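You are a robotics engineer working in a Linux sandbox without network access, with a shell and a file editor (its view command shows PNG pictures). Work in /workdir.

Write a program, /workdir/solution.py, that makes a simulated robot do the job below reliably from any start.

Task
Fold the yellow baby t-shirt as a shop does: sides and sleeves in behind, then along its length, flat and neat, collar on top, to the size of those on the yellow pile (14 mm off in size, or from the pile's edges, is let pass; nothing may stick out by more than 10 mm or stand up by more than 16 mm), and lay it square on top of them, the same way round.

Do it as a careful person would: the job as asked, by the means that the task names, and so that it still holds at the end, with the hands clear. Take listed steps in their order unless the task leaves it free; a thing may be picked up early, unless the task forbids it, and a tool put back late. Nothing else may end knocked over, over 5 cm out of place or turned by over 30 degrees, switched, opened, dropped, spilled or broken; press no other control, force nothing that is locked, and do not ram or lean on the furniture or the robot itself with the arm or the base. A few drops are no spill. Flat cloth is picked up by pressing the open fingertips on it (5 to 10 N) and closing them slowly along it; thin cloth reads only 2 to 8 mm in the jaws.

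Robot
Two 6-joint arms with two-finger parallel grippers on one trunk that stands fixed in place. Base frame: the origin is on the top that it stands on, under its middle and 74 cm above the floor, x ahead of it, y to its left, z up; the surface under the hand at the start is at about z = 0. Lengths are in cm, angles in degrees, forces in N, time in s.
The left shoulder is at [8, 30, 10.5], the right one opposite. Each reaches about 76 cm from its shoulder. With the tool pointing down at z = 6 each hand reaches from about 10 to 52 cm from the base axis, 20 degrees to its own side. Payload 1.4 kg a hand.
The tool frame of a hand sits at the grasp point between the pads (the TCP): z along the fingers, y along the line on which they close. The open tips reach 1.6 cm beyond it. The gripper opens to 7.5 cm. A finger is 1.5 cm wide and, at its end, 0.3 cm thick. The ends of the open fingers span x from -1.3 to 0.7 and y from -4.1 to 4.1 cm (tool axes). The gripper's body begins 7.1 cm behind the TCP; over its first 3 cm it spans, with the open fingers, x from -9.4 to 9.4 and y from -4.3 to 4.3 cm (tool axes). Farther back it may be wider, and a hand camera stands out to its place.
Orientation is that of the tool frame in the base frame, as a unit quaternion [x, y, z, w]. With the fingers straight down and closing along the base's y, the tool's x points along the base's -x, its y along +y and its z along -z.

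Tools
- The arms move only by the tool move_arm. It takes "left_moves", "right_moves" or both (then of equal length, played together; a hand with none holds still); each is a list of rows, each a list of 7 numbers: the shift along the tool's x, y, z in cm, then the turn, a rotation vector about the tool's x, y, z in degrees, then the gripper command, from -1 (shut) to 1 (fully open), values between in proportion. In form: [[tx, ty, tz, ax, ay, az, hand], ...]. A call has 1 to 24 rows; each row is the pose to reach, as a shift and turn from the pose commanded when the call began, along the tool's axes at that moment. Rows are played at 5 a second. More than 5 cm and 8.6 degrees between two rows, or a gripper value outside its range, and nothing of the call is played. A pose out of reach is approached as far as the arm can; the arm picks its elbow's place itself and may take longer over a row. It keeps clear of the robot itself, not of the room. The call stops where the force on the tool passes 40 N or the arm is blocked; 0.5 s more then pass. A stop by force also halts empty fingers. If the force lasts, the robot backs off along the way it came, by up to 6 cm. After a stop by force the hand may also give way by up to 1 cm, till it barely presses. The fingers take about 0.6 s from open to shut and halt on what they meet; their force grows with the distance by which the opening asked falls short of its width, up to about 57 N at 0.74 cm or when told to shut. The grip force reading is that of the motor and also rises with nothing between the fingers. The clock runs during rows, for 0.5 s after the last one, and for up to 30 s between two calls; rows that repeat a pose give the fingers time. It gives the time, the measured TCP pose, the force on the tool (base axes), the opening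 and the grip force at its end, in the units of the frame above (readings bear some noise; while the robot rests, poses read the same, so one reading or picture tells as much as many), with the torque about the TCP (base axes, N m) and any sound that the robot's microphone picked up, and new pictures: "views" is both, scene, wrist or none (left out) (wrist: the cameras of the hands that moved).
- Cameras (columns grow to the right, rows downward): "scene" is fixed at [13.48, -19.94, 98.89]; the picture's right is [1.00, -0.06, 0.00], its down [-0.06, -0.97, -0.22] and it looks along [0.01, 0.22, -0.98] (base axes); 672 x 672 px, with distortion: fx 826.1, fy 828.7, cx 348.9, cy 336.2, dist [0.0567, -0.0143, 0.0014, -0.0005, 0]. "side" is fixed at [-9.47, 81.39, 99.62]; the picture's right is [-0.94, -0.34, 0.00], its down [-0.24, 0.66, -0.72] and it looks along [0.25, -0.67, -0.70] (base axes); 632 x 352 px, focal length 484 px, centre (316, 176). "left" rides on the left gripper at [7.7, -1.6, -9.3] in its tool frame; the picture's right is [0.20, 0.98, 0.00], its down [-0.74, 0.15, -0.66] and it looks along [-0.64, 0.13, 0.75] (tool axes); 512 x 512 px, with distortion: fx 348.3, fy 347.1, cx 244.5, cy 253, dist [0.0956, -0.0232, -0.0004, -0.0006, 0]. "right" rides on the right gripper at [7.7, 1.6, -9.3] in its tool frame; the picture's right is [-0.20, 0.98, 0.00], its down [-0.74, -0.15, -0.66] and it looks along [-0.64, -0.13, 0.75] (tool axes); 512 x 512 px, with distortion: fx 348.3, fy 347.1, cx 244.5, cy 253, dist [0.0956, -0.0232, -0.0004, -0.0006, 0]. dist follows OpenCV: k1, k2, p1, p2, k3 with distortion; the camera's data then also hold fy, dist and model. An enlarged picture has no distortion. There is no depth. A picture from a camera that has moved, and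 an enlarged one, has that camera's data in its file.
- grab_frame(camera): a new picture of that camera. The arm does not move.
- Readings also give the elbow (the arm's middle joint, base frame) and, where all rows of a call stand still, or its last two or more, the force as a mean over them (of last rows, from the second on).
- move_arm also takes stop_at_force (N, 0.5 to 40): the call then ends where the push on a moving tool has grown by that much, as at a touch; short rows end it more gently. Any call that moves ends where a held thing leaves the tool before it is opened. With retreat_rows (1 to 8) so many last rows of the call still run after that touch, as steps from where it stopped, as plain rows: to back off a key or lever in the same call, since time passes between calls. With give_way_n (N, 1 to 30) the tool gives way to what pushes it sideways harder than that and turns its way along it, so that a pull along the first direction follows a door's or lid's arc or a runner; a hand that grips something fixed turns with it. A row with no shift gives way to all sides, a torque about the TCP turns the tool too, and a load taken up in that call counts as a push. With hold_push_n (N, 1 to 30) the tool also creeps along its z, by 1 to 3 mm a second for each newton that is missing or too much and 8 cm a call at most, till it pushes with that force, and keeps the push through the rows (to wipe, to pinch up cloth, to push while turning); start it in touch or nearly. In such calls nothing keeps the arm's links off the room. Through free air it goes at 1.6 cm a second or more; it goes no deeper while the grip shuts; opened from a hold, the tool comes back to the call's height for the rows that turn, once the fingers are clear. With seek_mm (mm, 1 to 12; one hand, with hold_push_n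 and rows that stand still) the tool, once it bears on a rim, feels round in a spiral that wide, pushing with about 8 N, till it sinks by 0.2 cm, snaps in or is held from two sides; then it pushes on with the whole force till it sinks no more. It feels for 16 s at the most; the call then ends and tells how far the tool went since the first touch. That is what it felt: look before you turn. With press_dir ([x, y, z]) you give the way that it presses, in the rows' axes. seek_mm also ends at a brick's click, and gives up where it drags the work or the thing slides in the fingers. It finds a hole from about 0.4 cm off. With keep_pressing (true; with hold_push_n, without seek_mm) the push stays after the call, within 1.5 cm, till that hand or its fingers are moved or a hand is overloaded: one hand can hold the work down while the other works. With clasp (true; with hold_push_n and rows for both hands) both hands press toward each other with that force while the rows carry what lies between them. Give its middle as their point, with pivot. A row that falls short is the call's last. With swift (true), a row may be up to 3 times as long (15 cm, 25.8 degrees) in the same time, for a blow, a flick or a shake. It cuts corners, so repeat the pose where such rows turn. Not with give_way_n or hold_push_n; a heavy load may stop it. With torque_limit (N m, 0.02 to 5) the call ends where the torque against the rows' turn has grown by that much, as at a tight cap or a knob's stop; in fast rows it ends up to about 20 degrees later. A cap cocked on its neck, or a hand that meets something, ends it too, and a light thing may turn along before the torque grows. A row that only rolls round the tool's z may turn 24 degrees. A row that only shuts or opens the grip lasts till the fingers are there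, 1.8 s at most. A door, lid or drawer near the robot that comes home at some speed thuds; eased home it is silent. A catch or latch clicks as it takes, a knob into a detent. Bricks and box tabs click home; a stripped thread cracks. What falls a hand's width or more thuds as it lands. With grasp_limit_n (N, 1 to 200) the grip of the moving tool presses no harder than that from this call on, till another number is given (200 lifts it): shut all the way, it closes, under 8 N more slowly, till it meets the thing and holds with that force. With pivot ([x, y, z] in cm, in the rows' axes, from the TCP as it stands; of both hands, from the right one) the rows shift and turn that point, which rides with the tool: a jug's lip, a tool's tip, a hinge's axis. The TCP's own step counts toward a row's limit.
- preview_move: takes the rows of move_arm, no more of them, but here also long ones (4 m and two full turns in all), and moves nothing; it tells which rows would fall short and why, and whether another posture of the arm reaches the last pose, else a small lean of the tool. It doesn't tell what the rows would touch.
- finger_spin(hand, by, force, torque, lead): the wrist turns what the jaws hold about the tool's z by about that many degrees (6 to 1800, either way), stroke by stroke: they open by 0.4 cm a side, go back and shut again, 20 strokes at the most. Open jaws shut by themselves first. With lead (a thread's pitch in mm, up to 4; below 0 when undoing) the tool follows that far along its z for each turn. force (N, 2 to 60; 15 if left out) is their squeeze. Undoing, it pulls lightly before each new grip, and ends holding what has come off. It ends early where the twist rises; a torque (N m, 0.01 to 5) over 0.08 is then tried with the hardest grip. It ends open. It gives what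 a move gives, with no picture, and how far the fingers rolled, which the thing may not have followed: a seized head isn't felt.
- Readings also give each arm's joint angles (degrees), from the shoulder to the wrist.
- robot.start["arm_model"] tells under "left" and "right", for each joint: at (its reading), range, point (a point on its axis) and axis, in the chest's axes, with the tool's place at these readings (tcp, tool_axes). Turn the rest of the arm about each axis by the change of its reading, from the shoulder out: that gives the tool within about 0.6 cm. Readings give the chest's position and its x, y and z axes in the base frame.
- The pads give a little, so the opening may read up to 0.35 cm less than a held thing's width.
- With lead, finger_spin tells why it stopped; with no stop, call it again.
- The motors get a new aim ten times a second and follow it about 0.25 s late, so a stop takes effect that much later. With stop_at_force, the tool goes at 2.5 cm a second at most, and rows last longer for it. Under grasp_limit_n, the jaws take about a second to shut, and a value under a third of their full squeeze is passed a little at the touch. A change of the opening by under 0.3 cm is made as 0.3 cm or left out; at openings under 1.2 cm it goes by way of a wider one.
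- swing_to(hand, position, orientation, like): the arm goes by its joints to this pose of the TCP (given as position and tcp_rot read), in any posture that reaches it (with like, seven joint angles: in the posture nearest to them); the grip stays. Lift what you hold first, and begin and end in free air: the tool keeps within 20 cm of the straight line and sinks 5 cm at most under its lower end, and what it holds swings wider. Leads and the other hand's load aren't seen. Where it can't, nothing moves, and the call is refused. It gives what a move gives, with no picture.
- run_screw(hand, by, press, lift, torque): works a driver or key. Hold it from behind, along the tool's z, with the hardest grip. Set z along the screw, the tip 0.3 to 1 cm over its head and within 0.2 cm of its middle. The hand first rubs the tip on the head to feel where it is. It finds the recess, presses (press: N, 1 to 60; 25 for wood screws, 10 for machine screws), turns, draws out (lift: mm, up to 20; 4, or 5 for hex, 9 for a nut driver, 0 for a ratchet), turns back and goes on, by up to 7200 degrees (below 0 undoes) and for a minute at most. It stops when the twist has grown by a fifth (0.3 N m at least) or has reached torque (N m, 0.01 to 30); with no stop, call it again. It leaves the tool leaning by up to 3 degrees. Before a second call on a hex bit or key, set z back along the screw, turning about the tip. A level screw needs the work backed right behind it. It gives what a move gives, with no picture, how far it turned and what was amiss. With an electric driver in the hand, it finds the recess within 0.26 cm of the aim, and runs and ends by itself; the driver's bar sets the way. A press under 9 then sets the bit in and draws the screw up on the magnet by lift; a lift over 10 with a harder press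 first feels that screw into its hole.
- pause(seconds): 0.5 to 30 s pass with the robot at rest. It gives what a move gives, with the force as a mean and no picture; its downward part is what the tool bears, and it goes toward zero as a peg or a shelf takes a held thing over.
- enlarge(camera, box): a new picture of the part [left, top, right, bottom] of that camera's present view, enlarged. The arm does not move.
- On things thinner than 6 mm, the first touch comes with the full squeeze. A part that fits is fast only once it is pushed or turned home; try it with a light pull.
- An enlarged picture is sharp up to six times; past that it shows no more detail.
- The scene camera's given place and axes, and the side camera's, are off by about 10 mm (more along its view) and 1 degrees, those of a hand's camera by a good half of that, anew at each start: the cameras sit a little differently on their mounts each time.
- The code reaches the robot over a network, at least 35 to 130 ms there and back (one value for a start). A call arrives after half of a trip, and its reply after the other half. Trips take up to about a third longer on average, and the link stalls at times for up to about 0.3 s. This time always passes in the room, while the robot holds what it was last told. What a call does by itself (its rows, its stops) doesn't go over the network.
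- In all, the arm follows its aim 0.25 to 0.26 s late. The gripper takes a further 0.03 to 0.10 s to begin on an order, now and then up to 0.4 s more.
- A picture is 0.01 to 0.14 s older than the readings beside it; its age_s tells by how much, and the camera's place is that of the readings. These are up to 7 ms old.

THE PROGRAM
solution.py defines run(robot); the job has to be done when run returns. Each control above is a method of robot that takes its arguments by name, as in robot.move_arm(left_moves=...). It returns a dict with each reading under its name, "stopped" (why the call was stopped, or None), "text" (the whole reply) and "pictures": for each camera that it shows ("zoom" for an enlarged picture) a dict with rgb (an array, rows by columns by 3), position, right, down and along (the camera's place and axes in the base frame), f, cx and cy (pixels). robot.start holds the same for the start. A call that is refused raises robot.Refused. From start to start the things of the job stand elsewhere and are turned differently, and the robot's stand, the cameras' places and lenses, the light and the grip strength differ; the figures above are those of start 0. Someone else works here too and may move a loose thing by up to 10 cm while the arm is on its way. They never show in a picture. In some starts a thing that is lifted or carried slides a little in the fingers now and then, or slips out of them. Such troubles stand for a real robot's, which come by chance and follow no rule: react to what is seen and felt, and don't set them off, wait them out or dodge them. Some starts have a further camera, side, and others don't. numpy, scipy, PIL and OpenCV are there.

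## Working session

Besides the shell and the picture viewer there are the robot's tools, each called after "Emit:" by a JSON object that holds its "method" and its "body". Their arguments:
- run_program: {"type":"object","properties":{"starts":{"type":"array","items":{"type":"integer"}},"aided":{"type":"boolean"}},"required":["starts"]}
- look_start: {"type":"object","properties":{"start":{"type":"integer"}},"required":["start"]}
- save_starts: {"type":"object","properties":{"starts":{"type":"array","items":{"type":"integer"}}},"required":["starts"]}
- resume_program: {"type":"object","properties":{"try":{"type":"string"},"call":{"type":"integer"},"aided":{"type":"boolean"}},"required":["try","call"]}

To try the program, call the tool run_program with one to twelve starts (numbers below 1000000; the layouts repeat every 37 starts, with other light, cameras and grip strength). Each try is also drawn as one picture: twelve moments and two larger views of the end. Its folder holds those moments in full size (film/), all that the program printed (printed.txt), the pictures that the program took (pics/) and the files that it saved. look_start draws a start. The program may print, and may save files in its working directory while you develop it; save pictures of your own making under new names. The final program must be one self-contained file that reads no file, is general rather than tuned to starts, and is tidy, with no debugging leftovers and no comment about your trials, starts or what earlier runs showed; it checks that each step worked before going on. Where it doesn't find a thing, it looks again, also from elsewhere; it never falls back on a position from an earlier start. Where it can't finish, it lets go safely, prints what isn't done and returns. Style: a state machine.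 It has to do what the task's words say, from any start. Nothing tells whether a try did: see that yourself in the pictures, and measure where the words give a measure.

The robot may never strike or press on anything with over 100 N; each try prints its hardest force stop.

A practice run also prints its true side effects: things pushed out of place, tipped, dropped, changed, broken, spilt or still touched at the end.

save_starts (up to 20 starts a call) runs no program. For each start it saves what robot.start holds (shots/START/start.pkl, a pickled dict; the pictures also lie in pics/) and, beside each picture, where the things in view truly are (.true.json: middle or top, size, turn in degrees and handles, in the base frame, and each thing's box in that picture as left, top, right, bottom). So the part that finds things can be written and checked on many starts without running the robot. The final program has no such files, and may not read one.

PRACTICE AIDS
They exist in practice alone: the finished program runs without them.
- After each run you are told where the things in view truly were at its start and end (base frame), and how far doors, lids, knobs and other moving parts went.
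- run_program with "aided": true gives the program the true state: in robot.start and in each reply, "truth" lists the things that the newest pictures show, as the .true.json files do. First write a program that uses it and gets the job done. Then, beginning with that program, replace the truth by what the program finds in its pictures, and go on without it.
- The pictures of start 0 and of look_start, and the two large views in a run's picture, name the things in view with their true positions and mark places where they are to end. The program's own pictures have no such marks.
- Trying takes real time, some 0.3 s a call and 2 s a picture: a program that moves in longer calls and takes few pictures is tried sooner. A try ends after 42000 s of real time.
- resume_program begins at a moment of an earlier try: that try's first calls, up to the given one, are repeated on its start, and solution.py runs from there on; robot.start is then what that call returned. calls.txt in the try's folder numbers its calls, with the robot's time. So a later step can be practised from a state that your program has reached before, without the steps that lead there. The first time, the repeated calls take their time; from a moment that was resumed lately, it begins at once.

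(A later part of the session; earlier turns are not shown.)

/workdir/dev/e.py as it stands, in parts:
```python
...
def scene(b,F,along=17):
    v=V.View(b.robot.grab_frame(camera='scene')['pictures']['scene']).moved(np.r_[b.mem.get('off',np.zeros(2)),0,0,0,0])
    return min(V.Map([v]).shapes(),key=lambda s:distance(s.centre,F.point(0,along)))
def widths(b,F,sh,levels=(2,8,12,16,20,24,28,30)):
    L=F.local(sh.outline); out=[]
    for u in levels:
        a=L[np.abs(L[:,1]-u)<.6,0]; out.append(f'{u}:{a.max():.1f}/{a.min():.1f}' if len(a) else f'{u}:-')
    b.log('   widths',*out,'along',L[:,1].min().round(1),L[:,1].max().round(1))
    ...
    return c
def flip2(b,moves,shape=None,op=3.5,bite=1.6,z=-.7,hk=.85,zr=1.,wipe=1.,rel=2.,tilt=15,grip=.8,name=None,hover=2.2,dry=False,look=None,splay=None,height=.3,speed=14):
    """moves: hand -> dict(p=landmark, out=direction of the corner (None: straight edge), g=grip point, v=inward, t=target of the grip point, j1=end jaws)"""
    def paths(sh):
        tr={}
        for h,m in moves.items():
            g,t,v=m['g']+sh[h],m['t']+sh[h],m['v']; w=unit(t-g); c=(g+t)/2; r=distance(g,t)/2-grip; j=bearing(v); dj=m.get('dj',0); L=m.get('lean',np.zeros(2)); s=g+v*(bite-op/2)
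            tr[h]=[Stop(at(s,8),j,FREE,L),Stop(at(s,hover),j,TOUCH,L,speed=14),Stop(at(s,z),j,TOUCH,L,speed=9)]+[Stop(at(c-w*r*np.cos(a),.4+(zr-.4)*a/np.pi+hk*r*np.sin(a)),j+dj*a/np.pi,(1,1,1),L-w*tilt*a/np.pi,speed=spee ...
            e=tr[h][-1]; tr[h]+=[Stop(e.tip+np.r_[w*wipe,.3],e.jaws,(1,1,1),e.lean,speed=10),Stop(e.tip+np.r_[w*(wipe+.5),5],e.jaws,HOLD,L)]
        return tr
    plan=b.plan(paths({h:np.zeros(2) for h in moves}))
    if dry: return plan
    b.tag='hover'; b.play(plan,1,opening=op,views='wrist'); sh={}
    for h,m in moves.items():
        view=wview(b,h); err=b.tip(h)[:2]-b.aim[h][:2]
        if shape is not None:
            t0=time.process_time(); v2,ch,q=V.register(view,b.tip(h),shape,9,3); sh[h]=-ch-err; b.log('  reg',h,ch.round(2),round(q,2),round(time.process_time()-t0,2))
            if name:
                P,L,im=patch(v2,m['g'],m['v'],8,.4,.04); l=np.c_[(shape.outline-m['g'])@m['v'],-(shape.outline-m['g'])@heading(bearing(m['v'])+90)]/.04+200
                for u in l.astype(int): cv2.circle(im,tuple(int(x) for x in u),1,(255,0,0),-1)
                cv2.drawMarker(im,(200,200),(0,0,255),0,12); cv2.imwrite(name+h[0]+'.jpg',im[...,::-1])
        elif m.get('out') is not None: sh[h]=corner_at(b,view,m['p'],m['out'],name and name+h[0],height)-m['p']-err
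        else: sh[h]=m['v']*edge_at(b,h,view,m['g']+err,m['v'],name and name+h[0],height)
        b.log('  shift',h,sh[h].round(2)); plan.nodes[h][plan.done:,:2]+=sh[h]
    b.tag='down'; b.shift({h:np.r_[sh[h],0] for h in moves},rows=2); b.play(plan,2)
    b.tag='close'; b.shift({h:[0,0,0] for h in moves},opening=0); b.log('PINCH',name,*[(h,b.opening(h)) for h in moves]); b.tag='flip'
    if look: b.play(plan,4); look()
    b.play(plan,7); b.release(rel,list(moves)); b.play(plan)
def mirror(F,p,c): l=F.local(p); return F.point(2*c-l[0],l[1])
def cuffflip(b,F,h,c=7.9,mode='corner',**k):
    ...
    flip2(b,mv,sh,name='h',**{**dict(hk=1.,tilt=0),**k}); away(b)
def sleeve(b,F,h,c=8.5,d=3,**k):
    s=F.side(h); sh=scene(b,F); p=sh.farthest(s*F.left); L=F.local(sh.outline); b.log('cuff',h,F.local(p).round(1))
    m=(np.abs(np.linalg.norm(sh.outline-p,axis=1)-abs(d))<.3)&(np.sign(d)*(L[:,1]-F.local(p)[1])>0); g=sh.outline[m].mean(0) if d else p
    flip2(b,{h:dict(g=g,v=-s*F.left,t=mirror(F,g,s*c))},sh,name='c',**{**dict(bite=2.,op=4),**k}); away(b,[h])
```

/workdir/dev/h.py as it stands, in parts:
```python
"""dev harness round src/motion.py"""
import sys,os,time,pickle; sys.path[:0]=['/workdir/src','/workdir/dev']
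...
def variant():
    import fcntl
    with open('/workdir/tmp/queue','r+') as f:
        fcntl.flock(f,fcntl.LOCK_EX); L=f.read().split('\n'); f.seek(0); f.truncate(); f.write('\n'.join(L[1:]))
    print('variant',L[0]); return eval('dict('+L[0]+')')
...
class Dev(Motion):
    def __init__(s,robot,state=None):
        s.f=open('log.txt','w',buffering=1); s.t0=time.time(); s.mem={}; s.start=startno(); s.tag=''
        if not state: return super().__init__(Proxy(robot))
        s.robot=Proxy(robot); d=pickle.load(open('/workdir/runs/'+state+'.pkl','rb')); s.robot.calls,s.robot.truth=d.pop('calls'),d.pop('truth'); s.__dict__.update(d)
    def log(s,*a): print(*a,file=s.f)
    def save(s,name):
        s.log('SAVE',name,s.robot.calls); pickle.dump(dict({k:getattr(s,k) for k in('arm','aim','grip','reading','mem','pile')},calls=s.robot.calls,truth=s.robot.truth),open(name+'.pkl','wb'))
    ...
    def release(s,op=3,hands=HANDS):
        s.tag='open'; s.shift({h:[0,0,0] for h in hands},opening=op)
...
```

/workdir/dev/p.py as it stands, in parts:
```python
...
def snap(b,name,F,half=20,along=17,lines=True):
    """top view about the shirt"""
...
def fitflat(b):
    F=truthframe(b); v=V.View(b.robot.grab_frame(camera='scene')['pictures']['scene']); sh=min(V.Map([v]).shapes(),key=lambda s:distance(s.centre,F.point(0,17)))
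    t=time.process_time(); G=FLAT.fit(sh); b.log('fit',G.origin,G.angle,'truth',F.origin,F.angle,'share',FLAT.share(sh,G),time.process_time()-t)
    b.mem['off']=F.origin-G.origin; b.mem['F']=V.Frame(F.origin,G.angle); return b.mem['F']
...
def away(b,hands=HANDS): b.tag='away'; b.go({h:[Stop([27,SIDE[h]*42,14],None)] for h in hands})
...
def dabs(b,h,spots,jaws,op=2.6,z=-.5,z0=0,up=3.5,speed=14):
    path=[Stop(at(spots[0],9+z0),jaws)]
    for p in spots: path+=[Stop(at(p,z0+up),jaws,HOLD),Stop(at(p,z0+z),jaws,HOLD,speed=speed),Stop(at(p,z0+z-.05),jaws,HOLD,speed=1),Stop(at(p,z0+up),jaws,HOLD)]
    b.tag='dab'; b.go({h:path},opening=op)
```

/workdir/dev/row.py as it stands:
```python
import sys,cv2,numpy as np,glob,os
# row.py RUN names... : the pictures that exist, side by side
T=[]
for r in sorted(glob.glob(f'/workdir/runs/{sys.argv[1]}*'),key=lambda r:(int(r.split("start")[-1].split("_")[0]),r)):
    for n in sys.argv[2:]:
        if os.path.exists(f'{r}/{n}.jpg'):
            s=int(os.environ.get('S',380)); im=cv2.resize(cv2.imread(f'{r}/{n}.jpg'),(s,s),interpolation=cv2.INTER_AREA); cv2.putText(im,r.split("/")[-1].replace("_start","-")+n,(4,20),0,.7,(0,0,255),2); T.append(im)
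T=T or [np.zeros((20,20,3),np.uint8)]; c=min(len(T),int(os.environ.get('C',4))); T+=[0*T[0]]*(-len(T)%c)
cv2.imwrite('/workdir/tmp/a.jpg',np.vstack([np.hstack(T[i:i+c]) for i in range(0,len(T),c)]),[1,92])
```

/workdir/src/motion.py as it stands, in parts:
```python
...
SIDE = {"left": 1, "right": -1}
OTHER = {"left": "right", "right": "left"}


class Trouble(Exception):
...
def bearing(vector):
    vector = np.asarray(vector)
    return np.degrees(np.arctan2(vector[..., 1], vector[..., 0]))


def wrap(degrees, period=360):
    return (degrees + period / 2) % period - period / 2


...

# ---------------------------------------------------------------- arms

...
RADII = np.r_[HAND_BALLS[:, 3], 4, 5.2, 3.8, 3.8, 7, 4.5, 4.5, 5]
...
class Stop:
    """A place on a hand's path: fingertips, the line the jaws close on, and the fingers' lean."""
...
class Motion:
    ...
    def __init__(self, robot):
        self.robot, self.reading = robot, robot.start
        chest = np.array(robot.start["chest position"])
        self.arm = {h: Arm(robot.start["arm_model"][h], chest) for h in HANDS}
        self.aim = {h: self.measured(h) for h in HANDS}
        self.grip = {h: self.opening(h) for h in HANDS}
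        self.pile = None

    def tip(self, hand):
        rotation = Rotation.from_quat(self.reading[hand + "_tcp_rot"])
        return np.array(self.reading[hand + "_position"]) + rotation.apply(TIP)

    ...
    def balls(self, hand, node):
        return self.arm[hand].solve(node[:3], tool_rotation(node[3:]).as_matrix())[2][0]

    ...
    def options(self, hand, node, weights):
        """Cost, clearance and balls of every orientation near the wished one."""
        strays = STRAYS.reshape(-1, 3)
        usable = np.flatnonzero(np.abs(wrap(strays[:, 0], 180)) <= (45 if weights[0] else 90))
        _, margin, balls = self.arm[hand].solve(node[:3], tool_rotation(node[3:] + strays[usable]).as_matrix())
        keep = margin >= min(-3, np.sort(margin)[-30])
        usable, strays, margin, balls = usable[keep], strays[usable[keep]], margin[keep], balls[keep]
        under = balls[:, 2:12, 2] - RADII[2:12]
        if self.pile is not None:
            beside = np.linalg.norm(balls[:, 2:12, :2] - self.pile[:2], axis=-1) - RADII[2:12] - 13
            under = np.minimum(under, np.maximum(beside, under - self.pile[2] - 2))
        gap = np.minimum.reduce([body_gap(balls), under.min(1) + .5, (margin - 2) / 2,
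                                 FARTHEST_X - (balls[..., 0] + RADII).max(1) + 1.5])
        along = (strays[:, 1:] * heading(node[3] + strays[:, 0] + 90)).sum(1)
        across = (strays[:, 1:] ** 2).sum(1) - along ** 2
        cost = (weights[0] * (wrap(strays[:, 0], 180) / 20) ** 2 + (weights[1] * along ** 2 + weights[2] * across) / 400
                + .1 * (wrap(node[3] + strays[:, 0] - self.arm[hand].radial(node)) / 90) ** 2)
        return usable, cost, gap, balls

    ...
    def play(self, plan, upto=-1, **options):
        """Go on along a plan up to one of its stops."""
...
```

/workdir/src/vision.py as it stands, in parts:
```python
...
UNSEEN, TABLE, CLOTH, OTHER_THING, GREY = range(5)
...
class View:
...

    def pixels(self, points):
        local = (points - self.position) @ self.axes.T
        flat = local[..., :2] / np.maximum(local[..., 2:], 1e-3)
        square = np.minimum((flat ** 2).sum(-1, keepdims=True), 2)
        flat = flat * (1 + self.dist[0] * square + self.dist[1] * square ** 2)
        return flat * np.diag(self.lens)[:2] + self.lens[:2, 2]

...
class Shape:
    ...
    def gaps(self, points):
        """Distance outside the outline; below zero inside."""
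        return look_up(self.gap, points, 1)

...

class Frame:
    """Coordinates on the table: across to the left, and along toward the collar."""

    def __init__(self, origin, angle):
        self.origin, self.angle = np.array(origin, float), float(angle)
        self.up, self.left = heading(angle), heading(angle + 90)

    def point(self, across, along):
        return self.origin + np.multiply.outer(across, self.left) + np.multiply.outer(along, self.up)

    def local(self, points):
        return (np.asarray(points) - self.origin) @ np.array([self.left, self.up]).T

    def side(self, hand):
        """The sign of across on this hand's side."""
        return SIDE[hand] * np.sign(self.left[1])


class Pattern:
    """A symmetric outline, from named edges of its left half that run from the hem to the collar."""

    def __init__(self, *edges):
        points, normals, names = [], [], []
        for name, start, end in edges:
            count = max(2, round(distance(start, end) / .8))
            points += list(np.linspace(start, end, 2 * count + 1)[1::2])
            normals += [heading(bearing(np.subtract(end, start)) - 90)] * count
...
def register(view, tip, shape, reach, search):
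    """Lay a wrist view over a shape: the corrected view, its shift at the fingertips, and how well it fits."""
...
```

View /workdir/tmp/a.jpg

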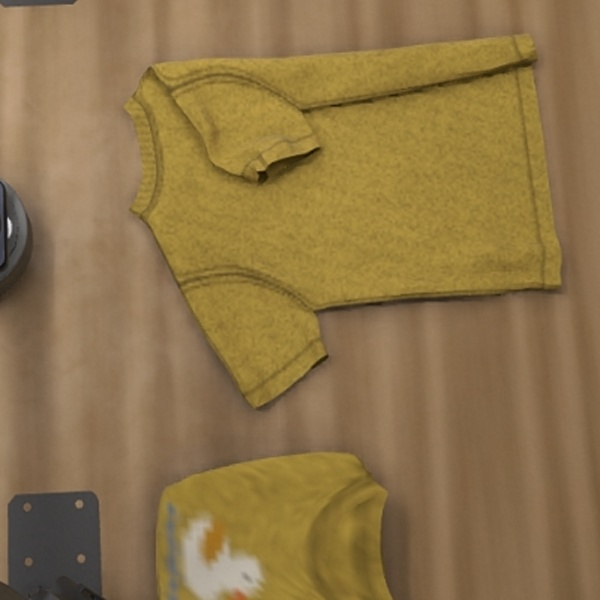

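```bash
cd /workdir
python3 - <<'EOF'
s=open('src/motion.py').read()
s=s.replace('''            beside = np.linalg.norm(balls[:, 2:12, :2] - self.pile[:2], axis=-1) - RADII[2:12] - 13
            under = np.minimum(under, np.maximum(beside, under - self.pile[2] - 2))
''','''            beyond = np.abs(self.pile.local(balls[:, 2:12, :2])) - PILE_HALF
            beside = np.linalg.norm(np.maximum(beyond, 0), axis=-1) - RADII[2:12] - 2
            under = np.minimum(under, np.maximum(beside, under - self.pile_top - 1.5))
''')
s=s.replace("        self.pile = None\n","        self.pile, self.pile_top = None, PILE_HEIGHT\n")
s=s.replace('''OTHER = {"left": "right", "right": "left"}
''','''OTHER = {"left": "right", "right": "left"}
PILE_HALF, PILE_HEIGHT = np.array([8.15, 8.9]), 6
''')
v=open('src/vision.py').read()
fr=v[v.index('class Frame:'):v.index('class Pattern:')]
v=v.replace(fr,'')
s=s.replace('''# ---------------------------------------------------------------- arms''',fr+'''# ---------------------------------------------------------------- arms''')
v=v.replace('''    def pixels(self, points):''','''    def blank(self, frame, half, height):
        """Leave out what a box standing on the table covers in the picture."""
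        steps = np.linspace(-1, 1, 9)
        across, along, up = (a.ravel() for a in np.meshgrid(steps * half[0], steps * half[1], (0, height)))
        points = np.c_[frame.point(across, along), up]
        points = points[(points - self.position) @ self.axes[2] > 2]
        if len(points):
            hull = cv2.convexHull(np.clip(self.pixels(points), -2000, 2000).astype(np.int32))
            cv2.fillConvexPoly(self.labels, hull, GREY)
        return self

    def pixels(self, points):''')
open('src/motion.py','w').write(s); open('src/vision.py','w').write(v)
h=open('dev/h.py').read()
h=h.replace("s.__dict__.update(d)\n","s.__dict__.update(d); s.pile_top=6\n        if not isinstance(s.pile,Frame): s.pile=Frame(s.mem['pile'][:2],s.mem['pyaw']+90)\n")
open('dev/h.py','w').write(h)
e=open('dev/e.py').read()
e=e.replace("V.register(view,b.tip(h),shape,9,3)","V.register(view.blank(b.pile,PILE_HALF+1.5,6.5),b.tip(h),shape,9,3)")
e=e.replace("def sleeve(b,F,h,c=8.5,d=3,**k):","def sleeve(b,F,h,c=8.5,d=3,up=0,dj=0,**k):").replace("t=mirror(F,g,s*c))},sh,name='c'","t=mirror(F,g,s*c)+up*F.up,dj=s*dj)},sh,name='c'")
open('dev/e.py','w').write(e)
EOF
cat > solution.py <<'EOF'
import sys; sys.path.insert(0,'/workdir/dev')
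from e import *
@safe
def run(robot):
    b=Dev(robot,'016_start0/s2'); F=fitflat(b); k=variant()
    sleeve(b,F,'left',**k); snap(b,'a',F,20); sleeve(b,F,'right',zr=1.6,**k)
    snap(b,'b',F,20); widths(b,F,scene(b,F)); b.save('s4')
EOF
printf "d=3,up=2.5\nd=-3,up=2.5,c=8.2\nd=0,up=2.5\n" > tmp/queue
```

```text
(no output)
```

Emit:
{"method": "resume_program", "body": {"try": "016_start0", "call": 15, "aided": true}}

```text
start 0: the program ran to its end; ended at 85 s after 22 calls; force stops 0; side effects: none; picture: runs/055_start0/film.png
truly, at the start (base frame, cm): yellow baby t-shirt middle [20.5, 1.5, 1.7], its own corners (two of the hem, then the upper outer ends) [[21.0, 5.8, 0.2], [18.4, 2.6, 0.2], [28.9, -4.2, 0.2], [13.4, -1.0, 1.2]], the middle of its top edge [16.7, 9.4, 0.3], 35% lying open; folded baby t-shirt middle [22.5, -26.2, 5.0], turned -89.0 degrees; folded baby t-shirt middle [22.9, -26.9, 3.0], turned -88.0 degrees; folded baby t-shirt middle [23.2, -26.4, 1.0], turned -91.0 degrees; aloe sample pack middle [5.5, 54.5, 1.2], turned -86.0 degrees
truly, at the end (base frame, cm): yellow baby t-shirt middle [28.2, 5.3, 0.8], its own corners (two of the hem, then the upper outer ends) [[42.3, 17.3, 1.1], [42.9, -6.5, 0.8], [17.8, 4.1, 1.6], [19.0, 6.8, 2.6]], the middle of its top edge [13.6, 5.0, 0.2], 58% lying open; folded baby t-shirt middle [22.5, -26.2, 5.0], turned -89.0 degrees; folded baby t-shirt middle [22.9, -26.9, 3.0], turned -88.0 degrees; rose sample pack middle [15.0, 54.5, 1.2], turned -95.0 degrees; folded baby t-shirt middle [23.2, -26.4, 1.0], turned -91.0 degrees
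truly, parts that move: teal sample box inner wall turns from 90 (shut) to 0 (open) degrees: -0 at the start, -0 to -0 on the way, -0 at the end; teal sample box right front ear turns from 90 (shut) to 0 (open) degrees: -0 at the start, -0 to -0 on the way, -0 at the end; teal sample box front wall turns from 90 (shut) to 0 (open) degrees: -0 at the start, -0 to -0 on the way, -0 at the end
variant d=3,up=2.5
```

Emit:
{"method": "resume_program", "body": {"try": "016_start0", "call": 15, "aided": true}}

```text
start 0: the program ran to its end; ended at 81 s after 22 calls; force stops 0; side effects: none; picture: runs/056_start0/film.png
truly, at the start (base frame, cm): yellow baby t-shirt middle [20.5, 1.5, 1.7], its own corners (two of the hem, then the upper outer ends) [[21.0, 5.8, 0.2], [18.4, 2.6, 0.2], [28.9, -4.2, 0.2], [13.4, -1.0, 1.2]], the middle of its top edge [16.7, 9.4, 0.3], 35% lying open; folded baby t-shirt middle [22.5, -26.2, 5.0], turned -89.0 degrees; folded baby t-shirt middle [22.9, -26.9, 3.0], turned -88.0 degrees; folded baby t-shirt middle [23.2, -26.4, 1.0], turned -91.0 degrees; aloe sample pack middle [5.5, 54.5, 1.2], turned -86.0 degrees
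truly, at the end (base frame, cm): yellow baby t-shirt middle [28.9, 5.1, 0.7], its own corners (two of the hem, then the upper outer ends) [[46.1, 6.4, 1.2], [43.6, -6.0, 0.8], [18.4, 6.6, 3.1], [19.3, 2.3, 1.3]], the middle of its top edge [14.0, 5.1, 0.2], 56% lying open; folded baby t-shirt middle [22.5, -26.2, 5.0], turned -89.0 degrees; folded baby t-shirt middle [22.9, -26.9, 3.0], turned -88.0 degrees; rose sample pack middle [15.0, 54.5, 1.2], turned -95.0 degrees; folded baby t-shirt middle [23.2, -26.4, 1.0], turned -91.0 degrees
truly, parts that move: teal sample box inner wall turns from 90 (shut) to 0 (open) degrees: -0 at the start, -0 to -0 on the way, -0 at the end; teal sample box right front ear turns from 90 (shut) to 0 (open) degrees: -0 at the start, -0 to -0 on the way, -0 at the end; teal sample box front wall turns from 90 (shut) to 0 (open) degrees: -0 at the start, -0 to -0 on the way, -0 at the end
variant d=-3,up=2.5,c=8.2
```

Emit:
{"method": "resume_program", "body": {"try": "016_start0", "call": 15, "aided": true}}

```text
start 0: the program ran to its end; ended at 78 s after 22 calls; force stops 0; side effects: none; picture: runs/057_start0/film.png
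truly, at the start (base frame, cm): yellow baby t-shirt middle [20.5, 1.5, 1.7], its own corners (two of the hem, then the upper outer ends) [[21.0, 5.8, 0.2], [18.4, 2.6, 0.2], [28.9, -4.2, 0.2], [13.4, -1.0, 1.2]], the middle of its top edge [16.7, 9.4, 0.3], 35% lying open; folded baby t-shirt middle [22.5, -26.2, 5.0], turned -89.0 degrees; folded baby t-shirt middle [22.9, -26.9, 3.0], turned -88.0 degrees; folded baby t-shirt middle [23.2, -26.4, 1.0], turned -91.0 degrees; aloe sample pack middle [5.5, 54.5, 1.2], turned -86.0 degrees
truly, at the end (base frame, cm): yellow baby t-shirt middle [28.9, 5.4, 0.7], its own corners (two of the hem, then the upper outer ends) [[46.5, 9.9, 0.7], [43.6, -5.9, 0.9], [18.2, 7.6, 1.6], [19.2, 1.3, 0.9]], the middle of its top edge [13.9, 5.2, 0.2], 55% lying open; folded baby t-shirt middle [22.5, -26.3, 5.0], turned -90.0 degrees; folded baby t-shirt middle [22.9, -26.9, 3.0], turned -88.0 degrees; folded baby t-shirt middle [23.2, -26.5, 1.0], turned -91.0 degrees; rose sample pack middle [15.0, 54.5, 1.2], turned -95.0 degrees
truly, parts that move: teal sample box inner wall turns from 90 (shut) to 0 (open) degrees: -0 at the start, -0 to -0 on the way, -0 at the end; teal sample box right front ear turns from 90 (shut) to 0 (open) degrees: -0 at the start, -0 to -0 on the way, -0 at the end; teal sample box front wall turns from 90 (shut) to 0 (open) degrees: -0 at the start, -0 to -0 on the way, -0 at the end
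variant d=0,up=2.5
```

```bash
cd /workdir && grep -hE "reg|PINCH|truth b|widths|TROUBLE|PILE|SAVE" runs/05[567]_start0/log.txt; S=400 C=3 python3 dev/row.py '05[567]' b
```

```text
  reg left [0.02 0.05] 1.0 0.03
PINCH c ('left', 0.25)
  reg right [-0.2   1.88] 1.0 0.03
PINCH c ('right', 0.2)
   truth b 3.4 [[-11.4, 4.8], [12.4, 4.2], [1.8, 29.3], [-0.9, 28.1], [0.9, 33.5]] {'centre': [28.2, 5.3, 0.8], 'lies_open': 0.58}
   widths 2:7.0/-6.9 8:11.7/-9.7 12:10.1/-7.8 16:8.2/-6.6 20:7.6/-6.9 24:8.2/-7.3 28:8.6/-8.0 30:8.7/-8.2 along 1.1 34.7
SAVE s4 37
  reg left [-0.04  0.11] 1.0 0.02
PINCH c ('left', 0.2)
  reg right [-0.58  1.71] 1.0 0.03
PINCH c ('right', 0.15)
   truth b 3.3 [[-0.5, 1.0], [11.9, 3.5], [-0.7, 28.7], [3.6, 27.8], [0.8, 33.1]] {'centre': [28.9, 5.1, 0.7], 'lies_open': 0.56}
   widths 2:9.8/-6.5 8:10.8/-6.8 12:8.8/-7.0 16:7.5/-7.0 20:7.9/-7.1 24:8.8/-7.4 28:9.7/-8.2 30:9.8/-8.1 along 0.4 34.2
SAVE s4 37
  reg left [-0.12  0.09] 1.0 0.03
PINCH c ('left', 0.17)
  reg right [-0.27  1.72] 1.0 0.04
PINCH c ('right', 0.2)
   truth b 2.6 [[-4.0, 0.6], [11.8, 3.5], [-1.7, 28.9], [4.6, 27.9], [0.7, 33.2]] {'centre': [28.9, 5.4, 0.7], 'lies_open': 0.55}
   widths 2:10.0/-7.0 8:10.6/-7.3 12:8.3/-7.4 16:7.2/-7.3 20:7.6/-7.3 24:8.3/-7.4 28:8.8/-7.8 30:9.1/-7.8 along 0.4 34.5
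SAVE s4 37
```

View /workdir/tmp/a.jpg

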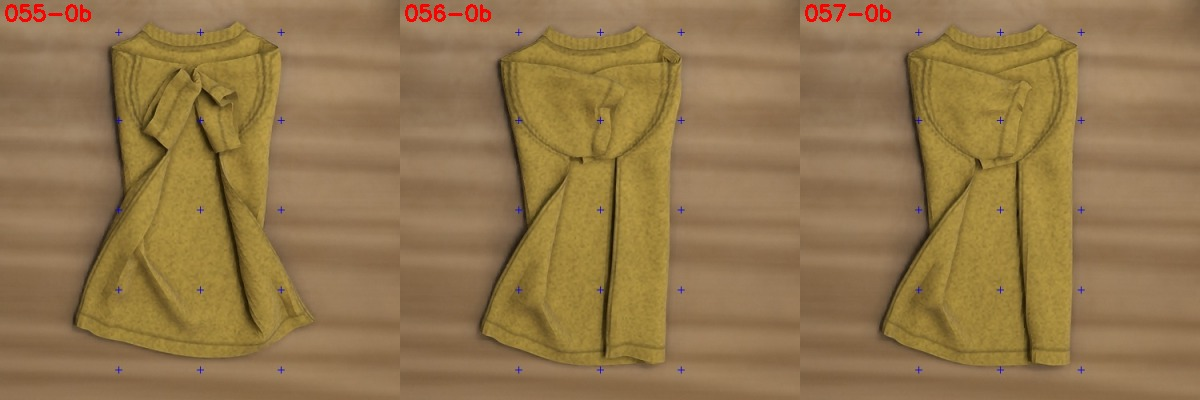

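```bash
cd /workdir && python3 - <<'EOF'
e=open('dev/e.py').read()
e=e.replace("[Stop(at(c-w*r*np.cos(a),.4+","[Stop(at(c-w*r*np.cos(a)+m.get('bias',0)*np.sin(a),.4+")
e=e.replace("def sleeve(b,F,h,c=8.5,d=3,up=0,dj=0,**k):","def sleeve(b,F,h,c=8.5,d=3,up=0,dj=0,bias=0,**k):").replace("dj=s*dj)},sh","dj=s*dj,bias=bias*F.up)},sh")
open('dev/e.py','w').write(e)
EOF
printf "d=0,up=2,bias=-5\nd=0,up=2,bias=-3,hk=1.15\n" > tmp/queue
```

```text
(no output)
```

Emit:
{"method": "resume_program", "body": {"try": "016_start0", "call": 15, "aided": true}}

```text
start 0: the program ran to its end; ended at 79 s after 22 calls; force stops 0; side effects: none; picture: runs/058_start0/film.png
truly, at the start (base frame, cm): yellow baby t-shirt middle [20.5, 1.5, 1.7], its own corners (two of the hem, then the upper outer ends) [[21.0, 5.8, 0.2], [18.4, 2.6, 0.2], [28.9, -4.2, 0.2], [13.4, -1.0, 1.2]], the middle of its top edge [16.7, 9.4, 0.3], 35% lying open; folded baby t-shirt middle [22.5, -26.2, 5.0], turned -89.0 degrees; folded baby t-shirt middle [22.9, -26.9, 3.0], turned -88.0 degrees; folded baby t-shirt middle [23.2, -26.4, 1.0], turned -91.0 degrees; aloe sample pack middle [5.5, 54.5, 1.2], turned -86.0 degrees
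truly, at the end (base frame, cm): yellow baby t-shirt middle [29.3, 5.2, 0.8], its own corners (two of the hem, then the upper outer ends) [[46.3, 10.9, 0.7], [47.1, 0.5, 1.4], [19.2, 7.3, 2.0], [19.4, 1.0, 1.1]], the middle of its top edge [13.7, 4.9, 0.2], 52% lying open; folded baby t-shirt middle [22.5, -26.2, 5.0], turned -89.0 degrees; folded baby t-shirt middle [22.9, -26.9, 3.0], turned -88.0 degrees; rose sample pack middle [15.0, 54.5, 1.2], turned -95.0 degrees; folded baby t-shirt middle [23.2, -26.4, 1.0], turned -91.0 degrees
truly, parts that move: teal sample box inner wall turns from 90 (shut) to 0 (open) degrees: -0 at the start, -0 to -0 on the way, -0 at the end; teal sample box right front ear turns from 90 (shut) to 0 (open) degrees: -0 at the start, -0 to -0 on the way, -0 at the end; teal sample box front wall turns from 90 (shut) to 0 (open) degrees: -0 at the start, -0 to -0 on the way, -0 at the end
variant d=0,up=2,bias=-5
```

Emit:
{"method": "resume_program", "body": {"try": "016_start0", "call": 15, "aided": true}}

```text
start 0: the program ran to its end; ended at 79 s after 22 calls; force stops 0; side effects: none; picture: runs/059_start0/film.png
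truly, at the start (base frame, cm): yellow baby t-shirt middle [20.5, 1.5, 1.7], its own corners (two of the hem, then the upper outer ends) [[21.0, 5.8, 0.2], [18.4, 2.6, 0.2], [28.9, -4.2, 0.2], [13.4, -1.0, 1.2]], the middle of its top edge [16.7, 9.4, 0.3], 35% lying open; folded baby t-shirt middle [22.5, -26.2, 5.0], turned -89.0 degrees; folded baby t-shirt middle [22.9, -26.9, 3.0], turned -88.0 degrees; folded baby t-shirt middle [23.2, -26.4, 1.0], turned -91.0 degrees; aloe sample pack middle [5.5, 54.5, 1.2], turned -86.0 degrees
truly, at the end (base frame, cm): yellow baby t-shirt middle [29.4, 5.1, 0.8], its own corners (two of the hem, then the upper outer ends) [[46.4, 11.5, 0.7], [47.4, 1.0, 1.3], [20.2, 9.4, 2.0], [20.4, -0.1, 1.4]], the middle of its top edge [13.8, 4.4, 0.2], 50% lying open; folded baby t-shirt middle [22.5, -26.2, 5.0], turned -89.0 degrees; folded baby t-shirt middle [22.9, -26.9, 3.0], turned -88.0 degrees; folded baby t-shirt middle [23.2, -26.4, 1.0], turned -91.0 degrees; rose sample pack middle [15.0, 54.5, 1.2], turned -95.0 degrees
truly, parts that move: teal sample box inner wall turns from 90 (shut) to 0 (open) degrees: -0 at the start, -0 to -0 on the way, -0 at the end; teal sample box right front ear turns from 90 (shut) to 0 (open) degrees: -0 at the start, -0 to -0 on the way, -0 at the end; teal sample box front wall turns from 90 (shut) to 0 (open) degrees: -0 at the start, -0 to -0 on the way, -0 at the end
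variant d=0,up=2,bias=-3,hk=1.15
```

```bash
cd /workdir && grep -hE "PINCH|truth b|widths|TROUBLE|PILE|SAVE" runs/05[89]_start0/log.txt; S=400 C=3 python3 dev/row.py '05[89]' b
```

```text
PINCH c ('left', 0.2)
PINCH c ('right', 0.15)
   truth b 3.8 [[-5.0, 0.8], [5.4, 0.0], [-1.4, 27.9], [4.9, 27.7], [1.0, 33.4]] {'centre': [29.3, 5.2, 0.8], 'lies_open': 0.52}
   widths 2:8.6/-7.0 8:8.2/-7.1 12:8.0/-7.1 16:7.8/-7.0 20:7.8/-6.9 24:8.1/-7.0 28:8.0/-7.1 30:7.2/-6.7 along -0.2 34.9
SAVE s4 37
PINCH c ('left', 0.17)
PINCH c ('right', 0.2)
   truth b 2.8 [[-5.6, 0.7], [5.0, -0.3], [-3.5, 26.9], [6.0, 26.7], [1.5, 33.3]] {'centre': [29.4, 5.1, 0.8], 'lies_open': 0.5}
   widths 2:8.2/-7.3 8:7.8/-7.1 12:7.7/-7.0 16:7.7/-6.8 20:7.8/-6.5 24:7.9/-6.2 28:8.0/-6.0 30:8.0/-5.8 along -0.4 34.8
SAVE s4 37
```

View /workdir/tmp/a.jpg

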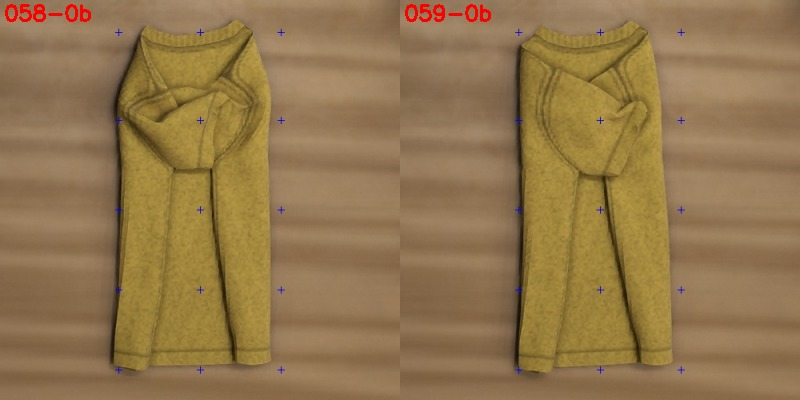

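```bash
cd /workdir
cat > solution.py <<'EOF'
import sys; sys.path.insert(0,'/workdir/dev')
from e import *
@safe
def run(robot):
    b=Dev(robot,'016_start0/s2'); F=fitflat(b); k=dict(d=0,up=2.2,bias=-3.3,hk=1.08,c=9.2)
    sleeve(b,F,'left',**k); snap(b,'a',F,20); widths(b,F,scene(b,F)); sleeve(b,F,'right',zr=1.6,**k)
    snap(b,'b',F,20); widths(b,F,scene(b,F)); b.save('s4')
    dabs(b,'left',[F.point(.5+s*7,u) for s,us in((-1,(19,24,29)),(1,(29,24,19))) for u in us]+[F.point(0,u) for u in(22,27)],0,op=2.6,up=4,z=0); away(b,['left'])
    snap(b,'c',F,20); widths(b,F,scene(b,F)); b.save('s5')
EOF
```

```text
(no output)
```

Emit:
{"method": "resume_program", "body": {"try": "016_start0", "call": 15, "aided": true}}

```text
start 0: the program ran to its end; ended at 96 s after 29 calls; force stops 0; side effects: none; picture: runs/060_start0/film.png
truly, at the start (base frame, cm): yellow baby t-shirt middle [20.5, 1.5, 1.7], its own corners (two of the hem, then the upper outer ends) [[21.0, 5.8, 0.2], [18.4, 2.6, 0.2], [28.9, -4.2, 0.2], [13.4, -1.0, 1.2]], the middle of its top edge [16.7, 9.4, 0.3], 35% lying open; folded baby t-shirt middle [22.5, -26.2, 5.0], turned -89.0 degrees; folded baby t-shirt middle [22.9, -26.9, 3.0], turned -88.0 degrees; folded baby t-shirt middle [23.2, -26.4, 1.0], turned -91.0 degrees; aloe sample pack middle [5.5, 54.5, 1.2], turned -86.0 degrees
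truly, at the end (base frame, cm): yellow baby t-shirt middle [29.4, 5.7, 0.7], its own corners (two of the hem, then the upper outer ends) [[46.3, 11.5, 0.7], [47.1, 0.8, 1.5], [22.0, 8.6, 3.2], [19.2, 2.9, 0.7]], the middle of its top edge [14.0, 5.4, 0.2], 55% lying open; folded baby t-shirt middle [22.5, -26.3, 5.0], turned -90.0 degrees; folded baby t-shirt middle [22.9, -26.9, 3.0], turned -88.0 degrees; folded baby t-shirt middle [23.2, -26.5, 1.0], turned -91.0 degrees; rose sample pack middle [15.0, 54.5, 1.2], turned -95.0 degrees; aloe sample pack middle [5.5, 54.5, 1.2], turned -86.0 degrees
truly, parts that move: teal sample box inner wall turns from 90 (shut) to 0 (open) degrees: -0 at the start, -0 to -0 on the way, -0 at the end; teal sample box right front ear turns from 90 (shut) to 0 (open) degrees: -0 at the start, -0 to -0 on the way, -0 at the end; teal sample box front wall turns from 90 (shut) to 0 (open) degrees: -0 at the start, -0 to -0 on the way, -0 at the end
```

```bash
cd /workdir && grep -hE "PINCH|truth |widths|TROUBLE|PILE|SAVE|cuff|flip" runs/060_start0/log.txt; S=400 C=3 python3 dev/row.py '060' a b c
```

```text
fit [45.20199041  5.98040742] 180.01389174468918 truth [47.1   5.95] 179.73555981837995 share 1.0 0.123095548
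cuff left [-20.3  24.6]
PINCH c ('left', 0.17)
flip #22 t=56.8 w=73 | l [20.5  4.6  1.1] d=[ 0.1 -0.2  0.1] [ 0.  1. 15.] o=0.17
   truth a 2.8 [[-5.4, 0.3], [12.0, 0.3], [19.4, 25.9], [2.2, 27.8], [-0.6, 33.0]] {'centre': [29.5, 4.1, 0.5], 'lies_open': 0.76}
   widths 2:12.2/-7.4 8:12.2/-7.5 12:12.2/-7.6 16:12.3/-7.8 20:17.2/-8.2 24:19.8/-8.7 28:16.6/-8.7 30:13.1/-8.2 along 0.0 34.2
cuff right [20.  25.3]
PINCH c ('right', 0.2)
flip #33 t=72.8 w=198 | r [20.1  5.1  1.9] d=[0.2 0.3 0.3] [ 0.  2. -7.] o=0.2
   truth b 4.1 [[-5.3, 0.4], [5.5, -0.1], [-2.3, 26.1], [3.1, 27.7], [0.7, 33.1]] {'centre': [29.5, 5.6, 0.8], 'lies_open': 0.55}
   widths 2:8.6/-7.2 8:8.2/-7.4 12:8.0/-7.5 16:8.0/-7.5 20:7.9/-7.7 24:8.2/-7.9 28:8.2/-7.8 30:7.8/-7.4 along -0.2 34.5
SAVE s4 38
   truth c 3.2 [[-5.6, 0.8], [5.1, 0.0], [-2.7, 25.1], [3.0, 27.9], [0.5, 33.1]] {'centre': [29.4, 5.7, 0.7], 'lies_open': 0.55}
   widths 2:8.4/-7.6 8:8.2/-7.6 12:8.0/-7.8 16:8.1/-7.9 20:8.2/-7.9 24:8.1/-8.0 28:8.2/-8.0 30:8.0/-7.4 along -0.2 34.5
SAVE s5 44
```

View /workdir/tmp/a.jpg

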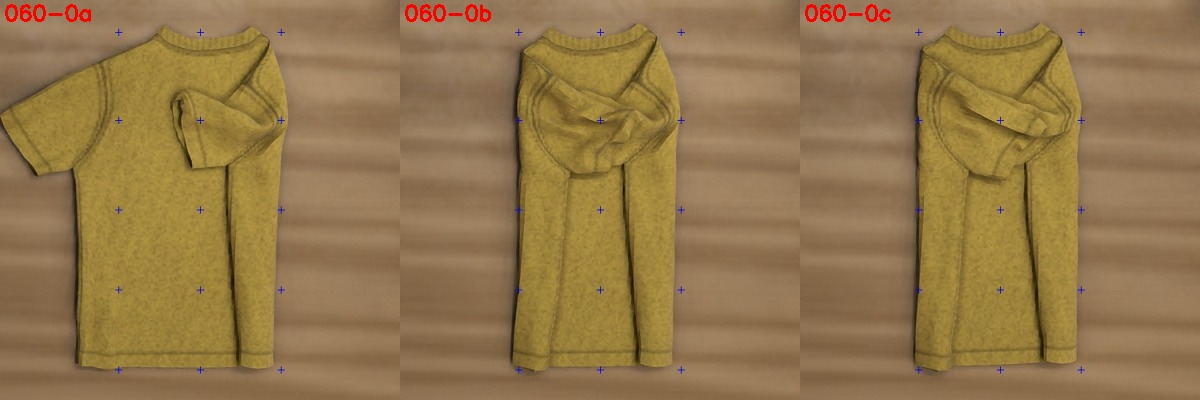

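```bash
cd /workdir
python3 - <<'EOF'
e=open('dev/e.py').read()
e=e.replace("height=.3,speed=14):","height=.3,speed=14,fall=None,angles=(35,70,110,145,180)):")
e=e.replace("L-w*tilt*a/np.pi,speed=speed) for a in np.radians([35,70,110,145,180])]","L-w*tilt*a/np.pi,speed=fall if fall and a>1.6 else speed) for a in np.radians(angles)]")
e=e.replace("    b.play(plan,7); b.release(rel,list(moves)); b.play(plan)\ndef mirror","    if fall: b.play(plan,4)\n    b.play(plan,7,**(dict(swift=True) if fall else {})); b.release(rel,list(moves)); b.play(plan)\ndef mirror")
e+='''
def collarover(b,F,ang=0,w=6.6,splay=12,dj=None,L=17.9,inn=0,**k):
    sh=scene(b,F); P=F.local(sh.outline); top=P[:,1].max(); mid=P[np.abs(P[:,1]-26)<2,0]; mid=(mid.max()+mid.min())/2; c=top-L; mv={}
    for h in HANDS:
        s=F.side(h); out=np.cos(np.radians(ang))*F.up+np.sin(np.radians(ang))*s*F.left; p=F.point(mid+s*w,top-4)
        ray=p+np.arange(0,6,.05)[:,None]*out; g=ray[np.argmax(sh.gaps(ray)>0)]; l=F.local(g); b.log('shoulder',h,l.round(1))
        mv[h]=dict(g=g,v=-out,t=F.point(l[0]-s*inn,2*c-l[1]),lean=-s*F.left*splay,dj=(2*ang if dj is None else dj)*np.sign(wrap(bearing(F.up)-bearing(s*F.left))))
    flip2(b,mv,sh,name='k',**{**dict(zr=2.2,tilt=0,bite=2.2,op=4,angles=(45,90,125,155,180)),**k}); away(b)
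    K=Frame(F.point(mid,c-8.9),F.angle+180); b.mem['K']=K; return K
'''
open('dev/e.py','w').write(e)
EOF
cat > solution.py <<'EOF'
import sys; sys.path.insert(0,'/workdir/dev')
from e import *
@safe
def run(robot):
    b=Dev(robot,'060_start0/s5'); F=b.mem['F']; k=variant()
    K=collarover(b,F,**k); b.mem['z']=1.8; snap(b,'b',K,14,0); widths(b,K,scene(b,K,0),(-7,-3,0,3,6)); b.save('s6')
EOF
printf "ang=0\nang=0,fall=60\nang=45,w=5.5,splay=6,inn=1\nang=90,w=5,splay=0,dj=140,inn=1.2\n" > tmp/queue
```

```text
(no output)
```

Emit:
{"method": "resume_program", "body": {"try": "060_start0", "call": 44, "aided": true}}

```text
start 0: the program ran to its end; ended at 103 s after 4 calls; force stops 1, the hardest at 40 N; side effects: baby tee is still touched; picture: runs/061_start0/film.png
truly, at the start (base frame, cm): yellow baby t-shirt middle [20.5, 1.5, 1.7], its own corners (two of the hem, then the upper outer ends) [[21.0, 5.8, 0.2], [18.4, 2.6, 0.2], [28.9, -4.2, 0.2], [13.4, -1.0, 1.2]], the middle of its top edge [16.7, 9.4, 0.3], 35% lying open; folded baby t-shirt middle [22.5, -26.2, 5.0], turned -89.0 degrees; folded baby t-shirt middle [22.9, -26.9, 3.0], turned -88.0 degrees; folded baby t-shirt middle [23.2, -26.4, 1.0], turned -91.0 degrees; aloe sample pack middle [5.5, 54.5, 1.2], turned -86.0 degrees
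truly, at the end (base frame, cm): yellow baby t-shirt middle [29.4, 5.7, 0.7], its own corners (two of the hem, then the upper outer ends) [[46.3, 11.5, 0.7], [47.1, 0.8, 1.5], [22.1, 8.6, 3.2], [19.3, 2.9, 0.7]], the middle of its top edge [14.0, 5.5, 0.2], 55% lying open; folded baby t-shirt middle [23.2, -26.5, 1.0], turned -91.0 degrees; folded baby t-shirt middle [22.5, -26.3, 5.0], turned -90.0 degrees; folded baby t-shirt middle [22.9, -26.9, 3.0], turned -88.0 degrees; rose sample pack middle [15.0, 54.5, 1.2], turned -95.0 degrees
truly, parts that move: teal sample box inner wall turns from 90 (shut) to 0 (open) degrees: -0 at the start, -0 to -0 on the way, -0 at the end; teal sample box right front ear turns from 90 (shut) to 0 (open) degrees: -0 at the start, -0 to -0 on the way, -0 at the end; teal sample box front wall turns from 90 (shut) to 0 (open) degrees: -0 at the start, -0 to -0 on the way, -0 at the end
variant ang=0
TROUBLE stopped in row 2 (right hand): the force on the tool passed its limit at 40 N (the readings are from after the stop); the commanded pose is now the measured one
```

Emit:
{"method": "resume_program", "body": {"try": "060_start0", "call": 44, "aided": true}}

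```text
start 0: the program crashed; ended at 113 s after 10 calls; force stops 0; side effects: none; picture: runs/062_start0/film.png
truly, at the start (base frame, cm): yellow baby t-shirt middle [20.5, 1.5, 1.7], its own corners (two of the hem, then the upper outer ends) [[21.0, 5.8, 0.2], [18.4, 2.6, 0.2], [28.9, -4.2, 0.2], [13.4, -1.0, 1.2]], the middle of its top edge [16.7, 9.4, 0.3], 35% lying open; folded baby t-shirt middle [22.5, -26.2, 5.0], turned -89.0 degrees; folded baby t-shirt middle [22.9, -26.9, 3.0], turned -88.0 degrees; folded baby t-shirt middle [23.2, -26.4, 1.0], turned -91.0 degrees; aloe sample pack middle [5.5, 54.5, 1.2], turned -86.0 degrees
truly, at the end (base frame, cm): yellow baby t-shirt middle [38.2, 7.3, 1.6], its own corners (two of the hem, then the upper outer ends) [[48.9, 9.4, 0.7], [46.0, -0.5, 1.4], [35.3, 3.5, 0.8], [39.0, 4.3, 3.2]], the middle of its top edge [41.4, 10.4, 3.6], 31% lying open; camomile sample pack middle [24.5, 54.5, 1.2], turned -88.0 degrees; folded baby t-shirt middle [22.5, -26.3, 5.0], turned -90.0 degrees; folded baby t-shirt middle [22.9, -26.9, 3.0], turned -88.0 degrees; folded baby t-shirt middle [23.2, -26.5, 1.0], turned -91.0 degrees; rose sample pack middle [15.0, 54.5, 1.2], turned -95.0 degrees; aloe sample pack middle [5.5, 54.5, 1.2], turned -86.0 degrees; teal sample box right front ear middle [27.6, 73.6, 0.2], turned to -0.0 degrees (shut 90.0, open 0.0)
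truly, parts that move: teal sample box inner wall turns from 90 (shut) to 0 (open) degrees: -0 at the start, -0 to -0 on the way, -0 at the end; teal sample box front wall turns from 90 (shut) to 0 (open) degrees: -0 at the start, -0 to -0 on the way, -0 at the end; teal sample box right front ear turns from 90 (shut) to 0 (open) degrees: -0 at the start, -0 to -0 on the way, -0 at the end
variant ang=0,fall=60
Traceback (most recent call last):
  File "/workdir/dev/p.py", line 38, in run
    try: f(robot)
         ~^^^^^^^
  File "solution.py", line 6, in run
    K=collarover(b,F,**k); b.mem['z']=1.8; snap(b,'b',K,14,0); widths(b,K,scene(b,K,0),(-7,-3,0,3,6)); b.save('s6')
  File "/workdir/dev/e.py", line 126, in collarover
    K=Frame(F.point(mid,c-8.9),F.angle+180); b.mem['K']=K; return K
  File "/workdir/dev/p.py", line 66, in __init__
    def __init__(s,o,up): s.o=A(o[:2],float); s.up=unit(up[:2]); s.lat=A([-s.up[1],s.up[0]]); s.lat*=np.sign(s.lat[1]); s.a=bearing(s.up)
                                                        ~~^^^^
TypeError: 'float' object is not subscriptable
```

Emit:
{"method": "resume_program", "body": {"try": "060_start0", "call": 44, "aided": true}}

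```text
start 0: the program crashed; ended at 117 s after 10 calls; force stops 0; side effects: none; picture: runs/063_start0/film.png
truly, at the start (base frame, cm): yellow baby t-shirt middle [20.5, 1.5, 1.7], its own corners (two of the hem, then the upper outer ends) [[21.0, 5.8, 0.2], [18.4, 2.6, 0.2], [28.9, -4.2, 0.2], [13.4, -1.0, 1.2]], the middle of its top edge [16.7, 9.4, 0.3], 35% lying open; folded baby t-shirt middle [22.5, -26.2, 5.0], turned -89.0 degrees; folded baby t-shirt middle [22.9, -26.9, 3.0], turned -88.0 degrees; folded baby t-shirt middle [23.2, -26.4, 1.0], turned -91.0 degrees; aloe sample pack middle [5.5, 54.5, 1.2], turned -86.0 degrees
truly, at the end (base frame, cm): yellow baby t-shirt middle [37.0, 8.5, 1.6], its own corners (two of the hem, then the upper outer ends) [[47.8, 9.9, 0.7], [44.0, 0.1, 1.4], [30.3, 8.6, 2.5], [37.9, 9.4, 0.5]], the middle of its top edge [42.8, 5.0, 0.7], 31% lying open; folded baby t-shirt middle [22.1, -27.0, 5.0], turned -87.0 degrees; folded baby t-shirt middle [22.9, -26.9, 3.0], turned -88.0 degrees; folded baby t-shirt middle [23.2, -26.5, 1.0], turned -91.0 degrees; rose sample pack middle [15.0, 54.5, 1.2], turned -95.0 degrees
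truly, parts that move: teal sample box inner wall turns from 90 (shut) to 0 (open) degrees: -0 at the start, -0 to -0 on the way, -0 at the end; teal sample box front wall turns from 90 (shut) to 0 (open) degrees: -0 at the start, -0 to -0 on the way, -0 at the end
variant ang=45,w=5.5,splay=6,inn=1
Traceback (most recent call last):
  File "/workdir/dev/p.py", line 38, in run
    try: f(robot)
         ~^^^^^^^
  File "solution.py", line 6, in run
    K=collarover(b,F,**k); b.mem['z']=1.8; snap(b,'b',K,14,0); widths(b,K,scene(b,K,0),(-7,-3,0,3,6)); b.save('s6')
  File "/workdir/dev/e.py", line 126, in collarover
    K=Frame(F.point(mid,c-8.9),F.angle+180); b.mem['K']=K; return K
  File "/workdir/dev/p.py", line 66, in __init__
    def __init__(s,o,up): s.o=A(o[:2],float); s.up=unit(up[:2]); s.lat=A([-s.up[1],s.up[0]]); s.lat*=np.sign(s.lat[1]); s.a=bearing(s.up)
                                                        ~~^^^^
TypeError: 'float' object is not subscriptable
```

Emit:
{"method": "resume_program", "body": {"try": "060_start0", "call": 44, "aided": true}}

```text
start 0: the program crashed; ended at 119 s after 11 calls; force stops 0; side effects: none; picture: runs/064_start0/film.png
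truly, at the start (base frame, cm): yellow baby t-shirt middle [20.5, 1.5, 1.7], its own corners (two of the hem, then the upper outer ends) [[21.0, 5.8, 0.2], [18.4, 2.6, 0.2], [28.9, -4.2, 0.2], [13.4, -1.0, 1.2]], the middle of its top edge [16.7, 9.4, 0.3], 35% lying open; folded baby t-shirt middle [22.5, -26.2, 5.0], turned -89.0 degrees; folded baby t-shirt middle [22.9, -26.9, 3.0], turned -88.0 degrees; folded baby t-shirt middle [23.2, -26.4, 1.0], turned -91.0 degrees; aloe sample pack middle [5.5, 54.5, 1.2], turned -86.0 degrees
truly, at the end (base frame, cm): yellow baby t-shirt middle [38.9, 6.0, 1.6], its own corners (two of the hem, then the upper outer ends) [[46.7, 11.1, 0.7], [46.5, 0.6, 1.4], [36.9, -2.3, 0.5], [36.9, 9.6, 0.5]], the middle of its top edge [45.9, 5.1, 0.6], 29% lying open; folded baby t-shirt middle [22.5, -26.3, 5.0], turned -90.0 degrees; folded baby t-shirt middle [22.9, -26.9, 3.0], turned -88.0 degrees; rose sample pack middle [15.0, 54.5, 1.2], turned -95.0 degrees; folded baby t-shirt middle [23.2, -26.5, 1.0], turned -91.0 degrees
variant ang=90,w=5,splay=0,dj=140,inn=1.2
Traceback (most recent call last):
  File "/workdir/dev/p.py", line 38, in run
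    try: f(robot)
         ~^^^^^^^
  File "solution.py", line 6, in run
    K=collarover(b,F,**k); b.mem['z']=1.8; snap(b,'b',K,14,0); widths(b,K,scene(b,K,0),(-7,-3,0,3,6)); b.save('s6')
  File "/workdir/dev/e.py", line 126, in collarover
    K=Frame(F.point(mid,c-8.9),F.angle+180); b.mem['K']=K; return K
  File "/workdir/dev/p.py", line 66, in __init__
    def __init__(s,o,up): s.o=A(o[:2],float); s.up=unit(up[:2]); s.lat=A([-s.up[1],s.up[0]]); s.lat*=np.sign(s.lat[1]); s.a=bearing(s.up)
                                                        ~~^^^^
TypeError: 'float' object is not subscriptable
```

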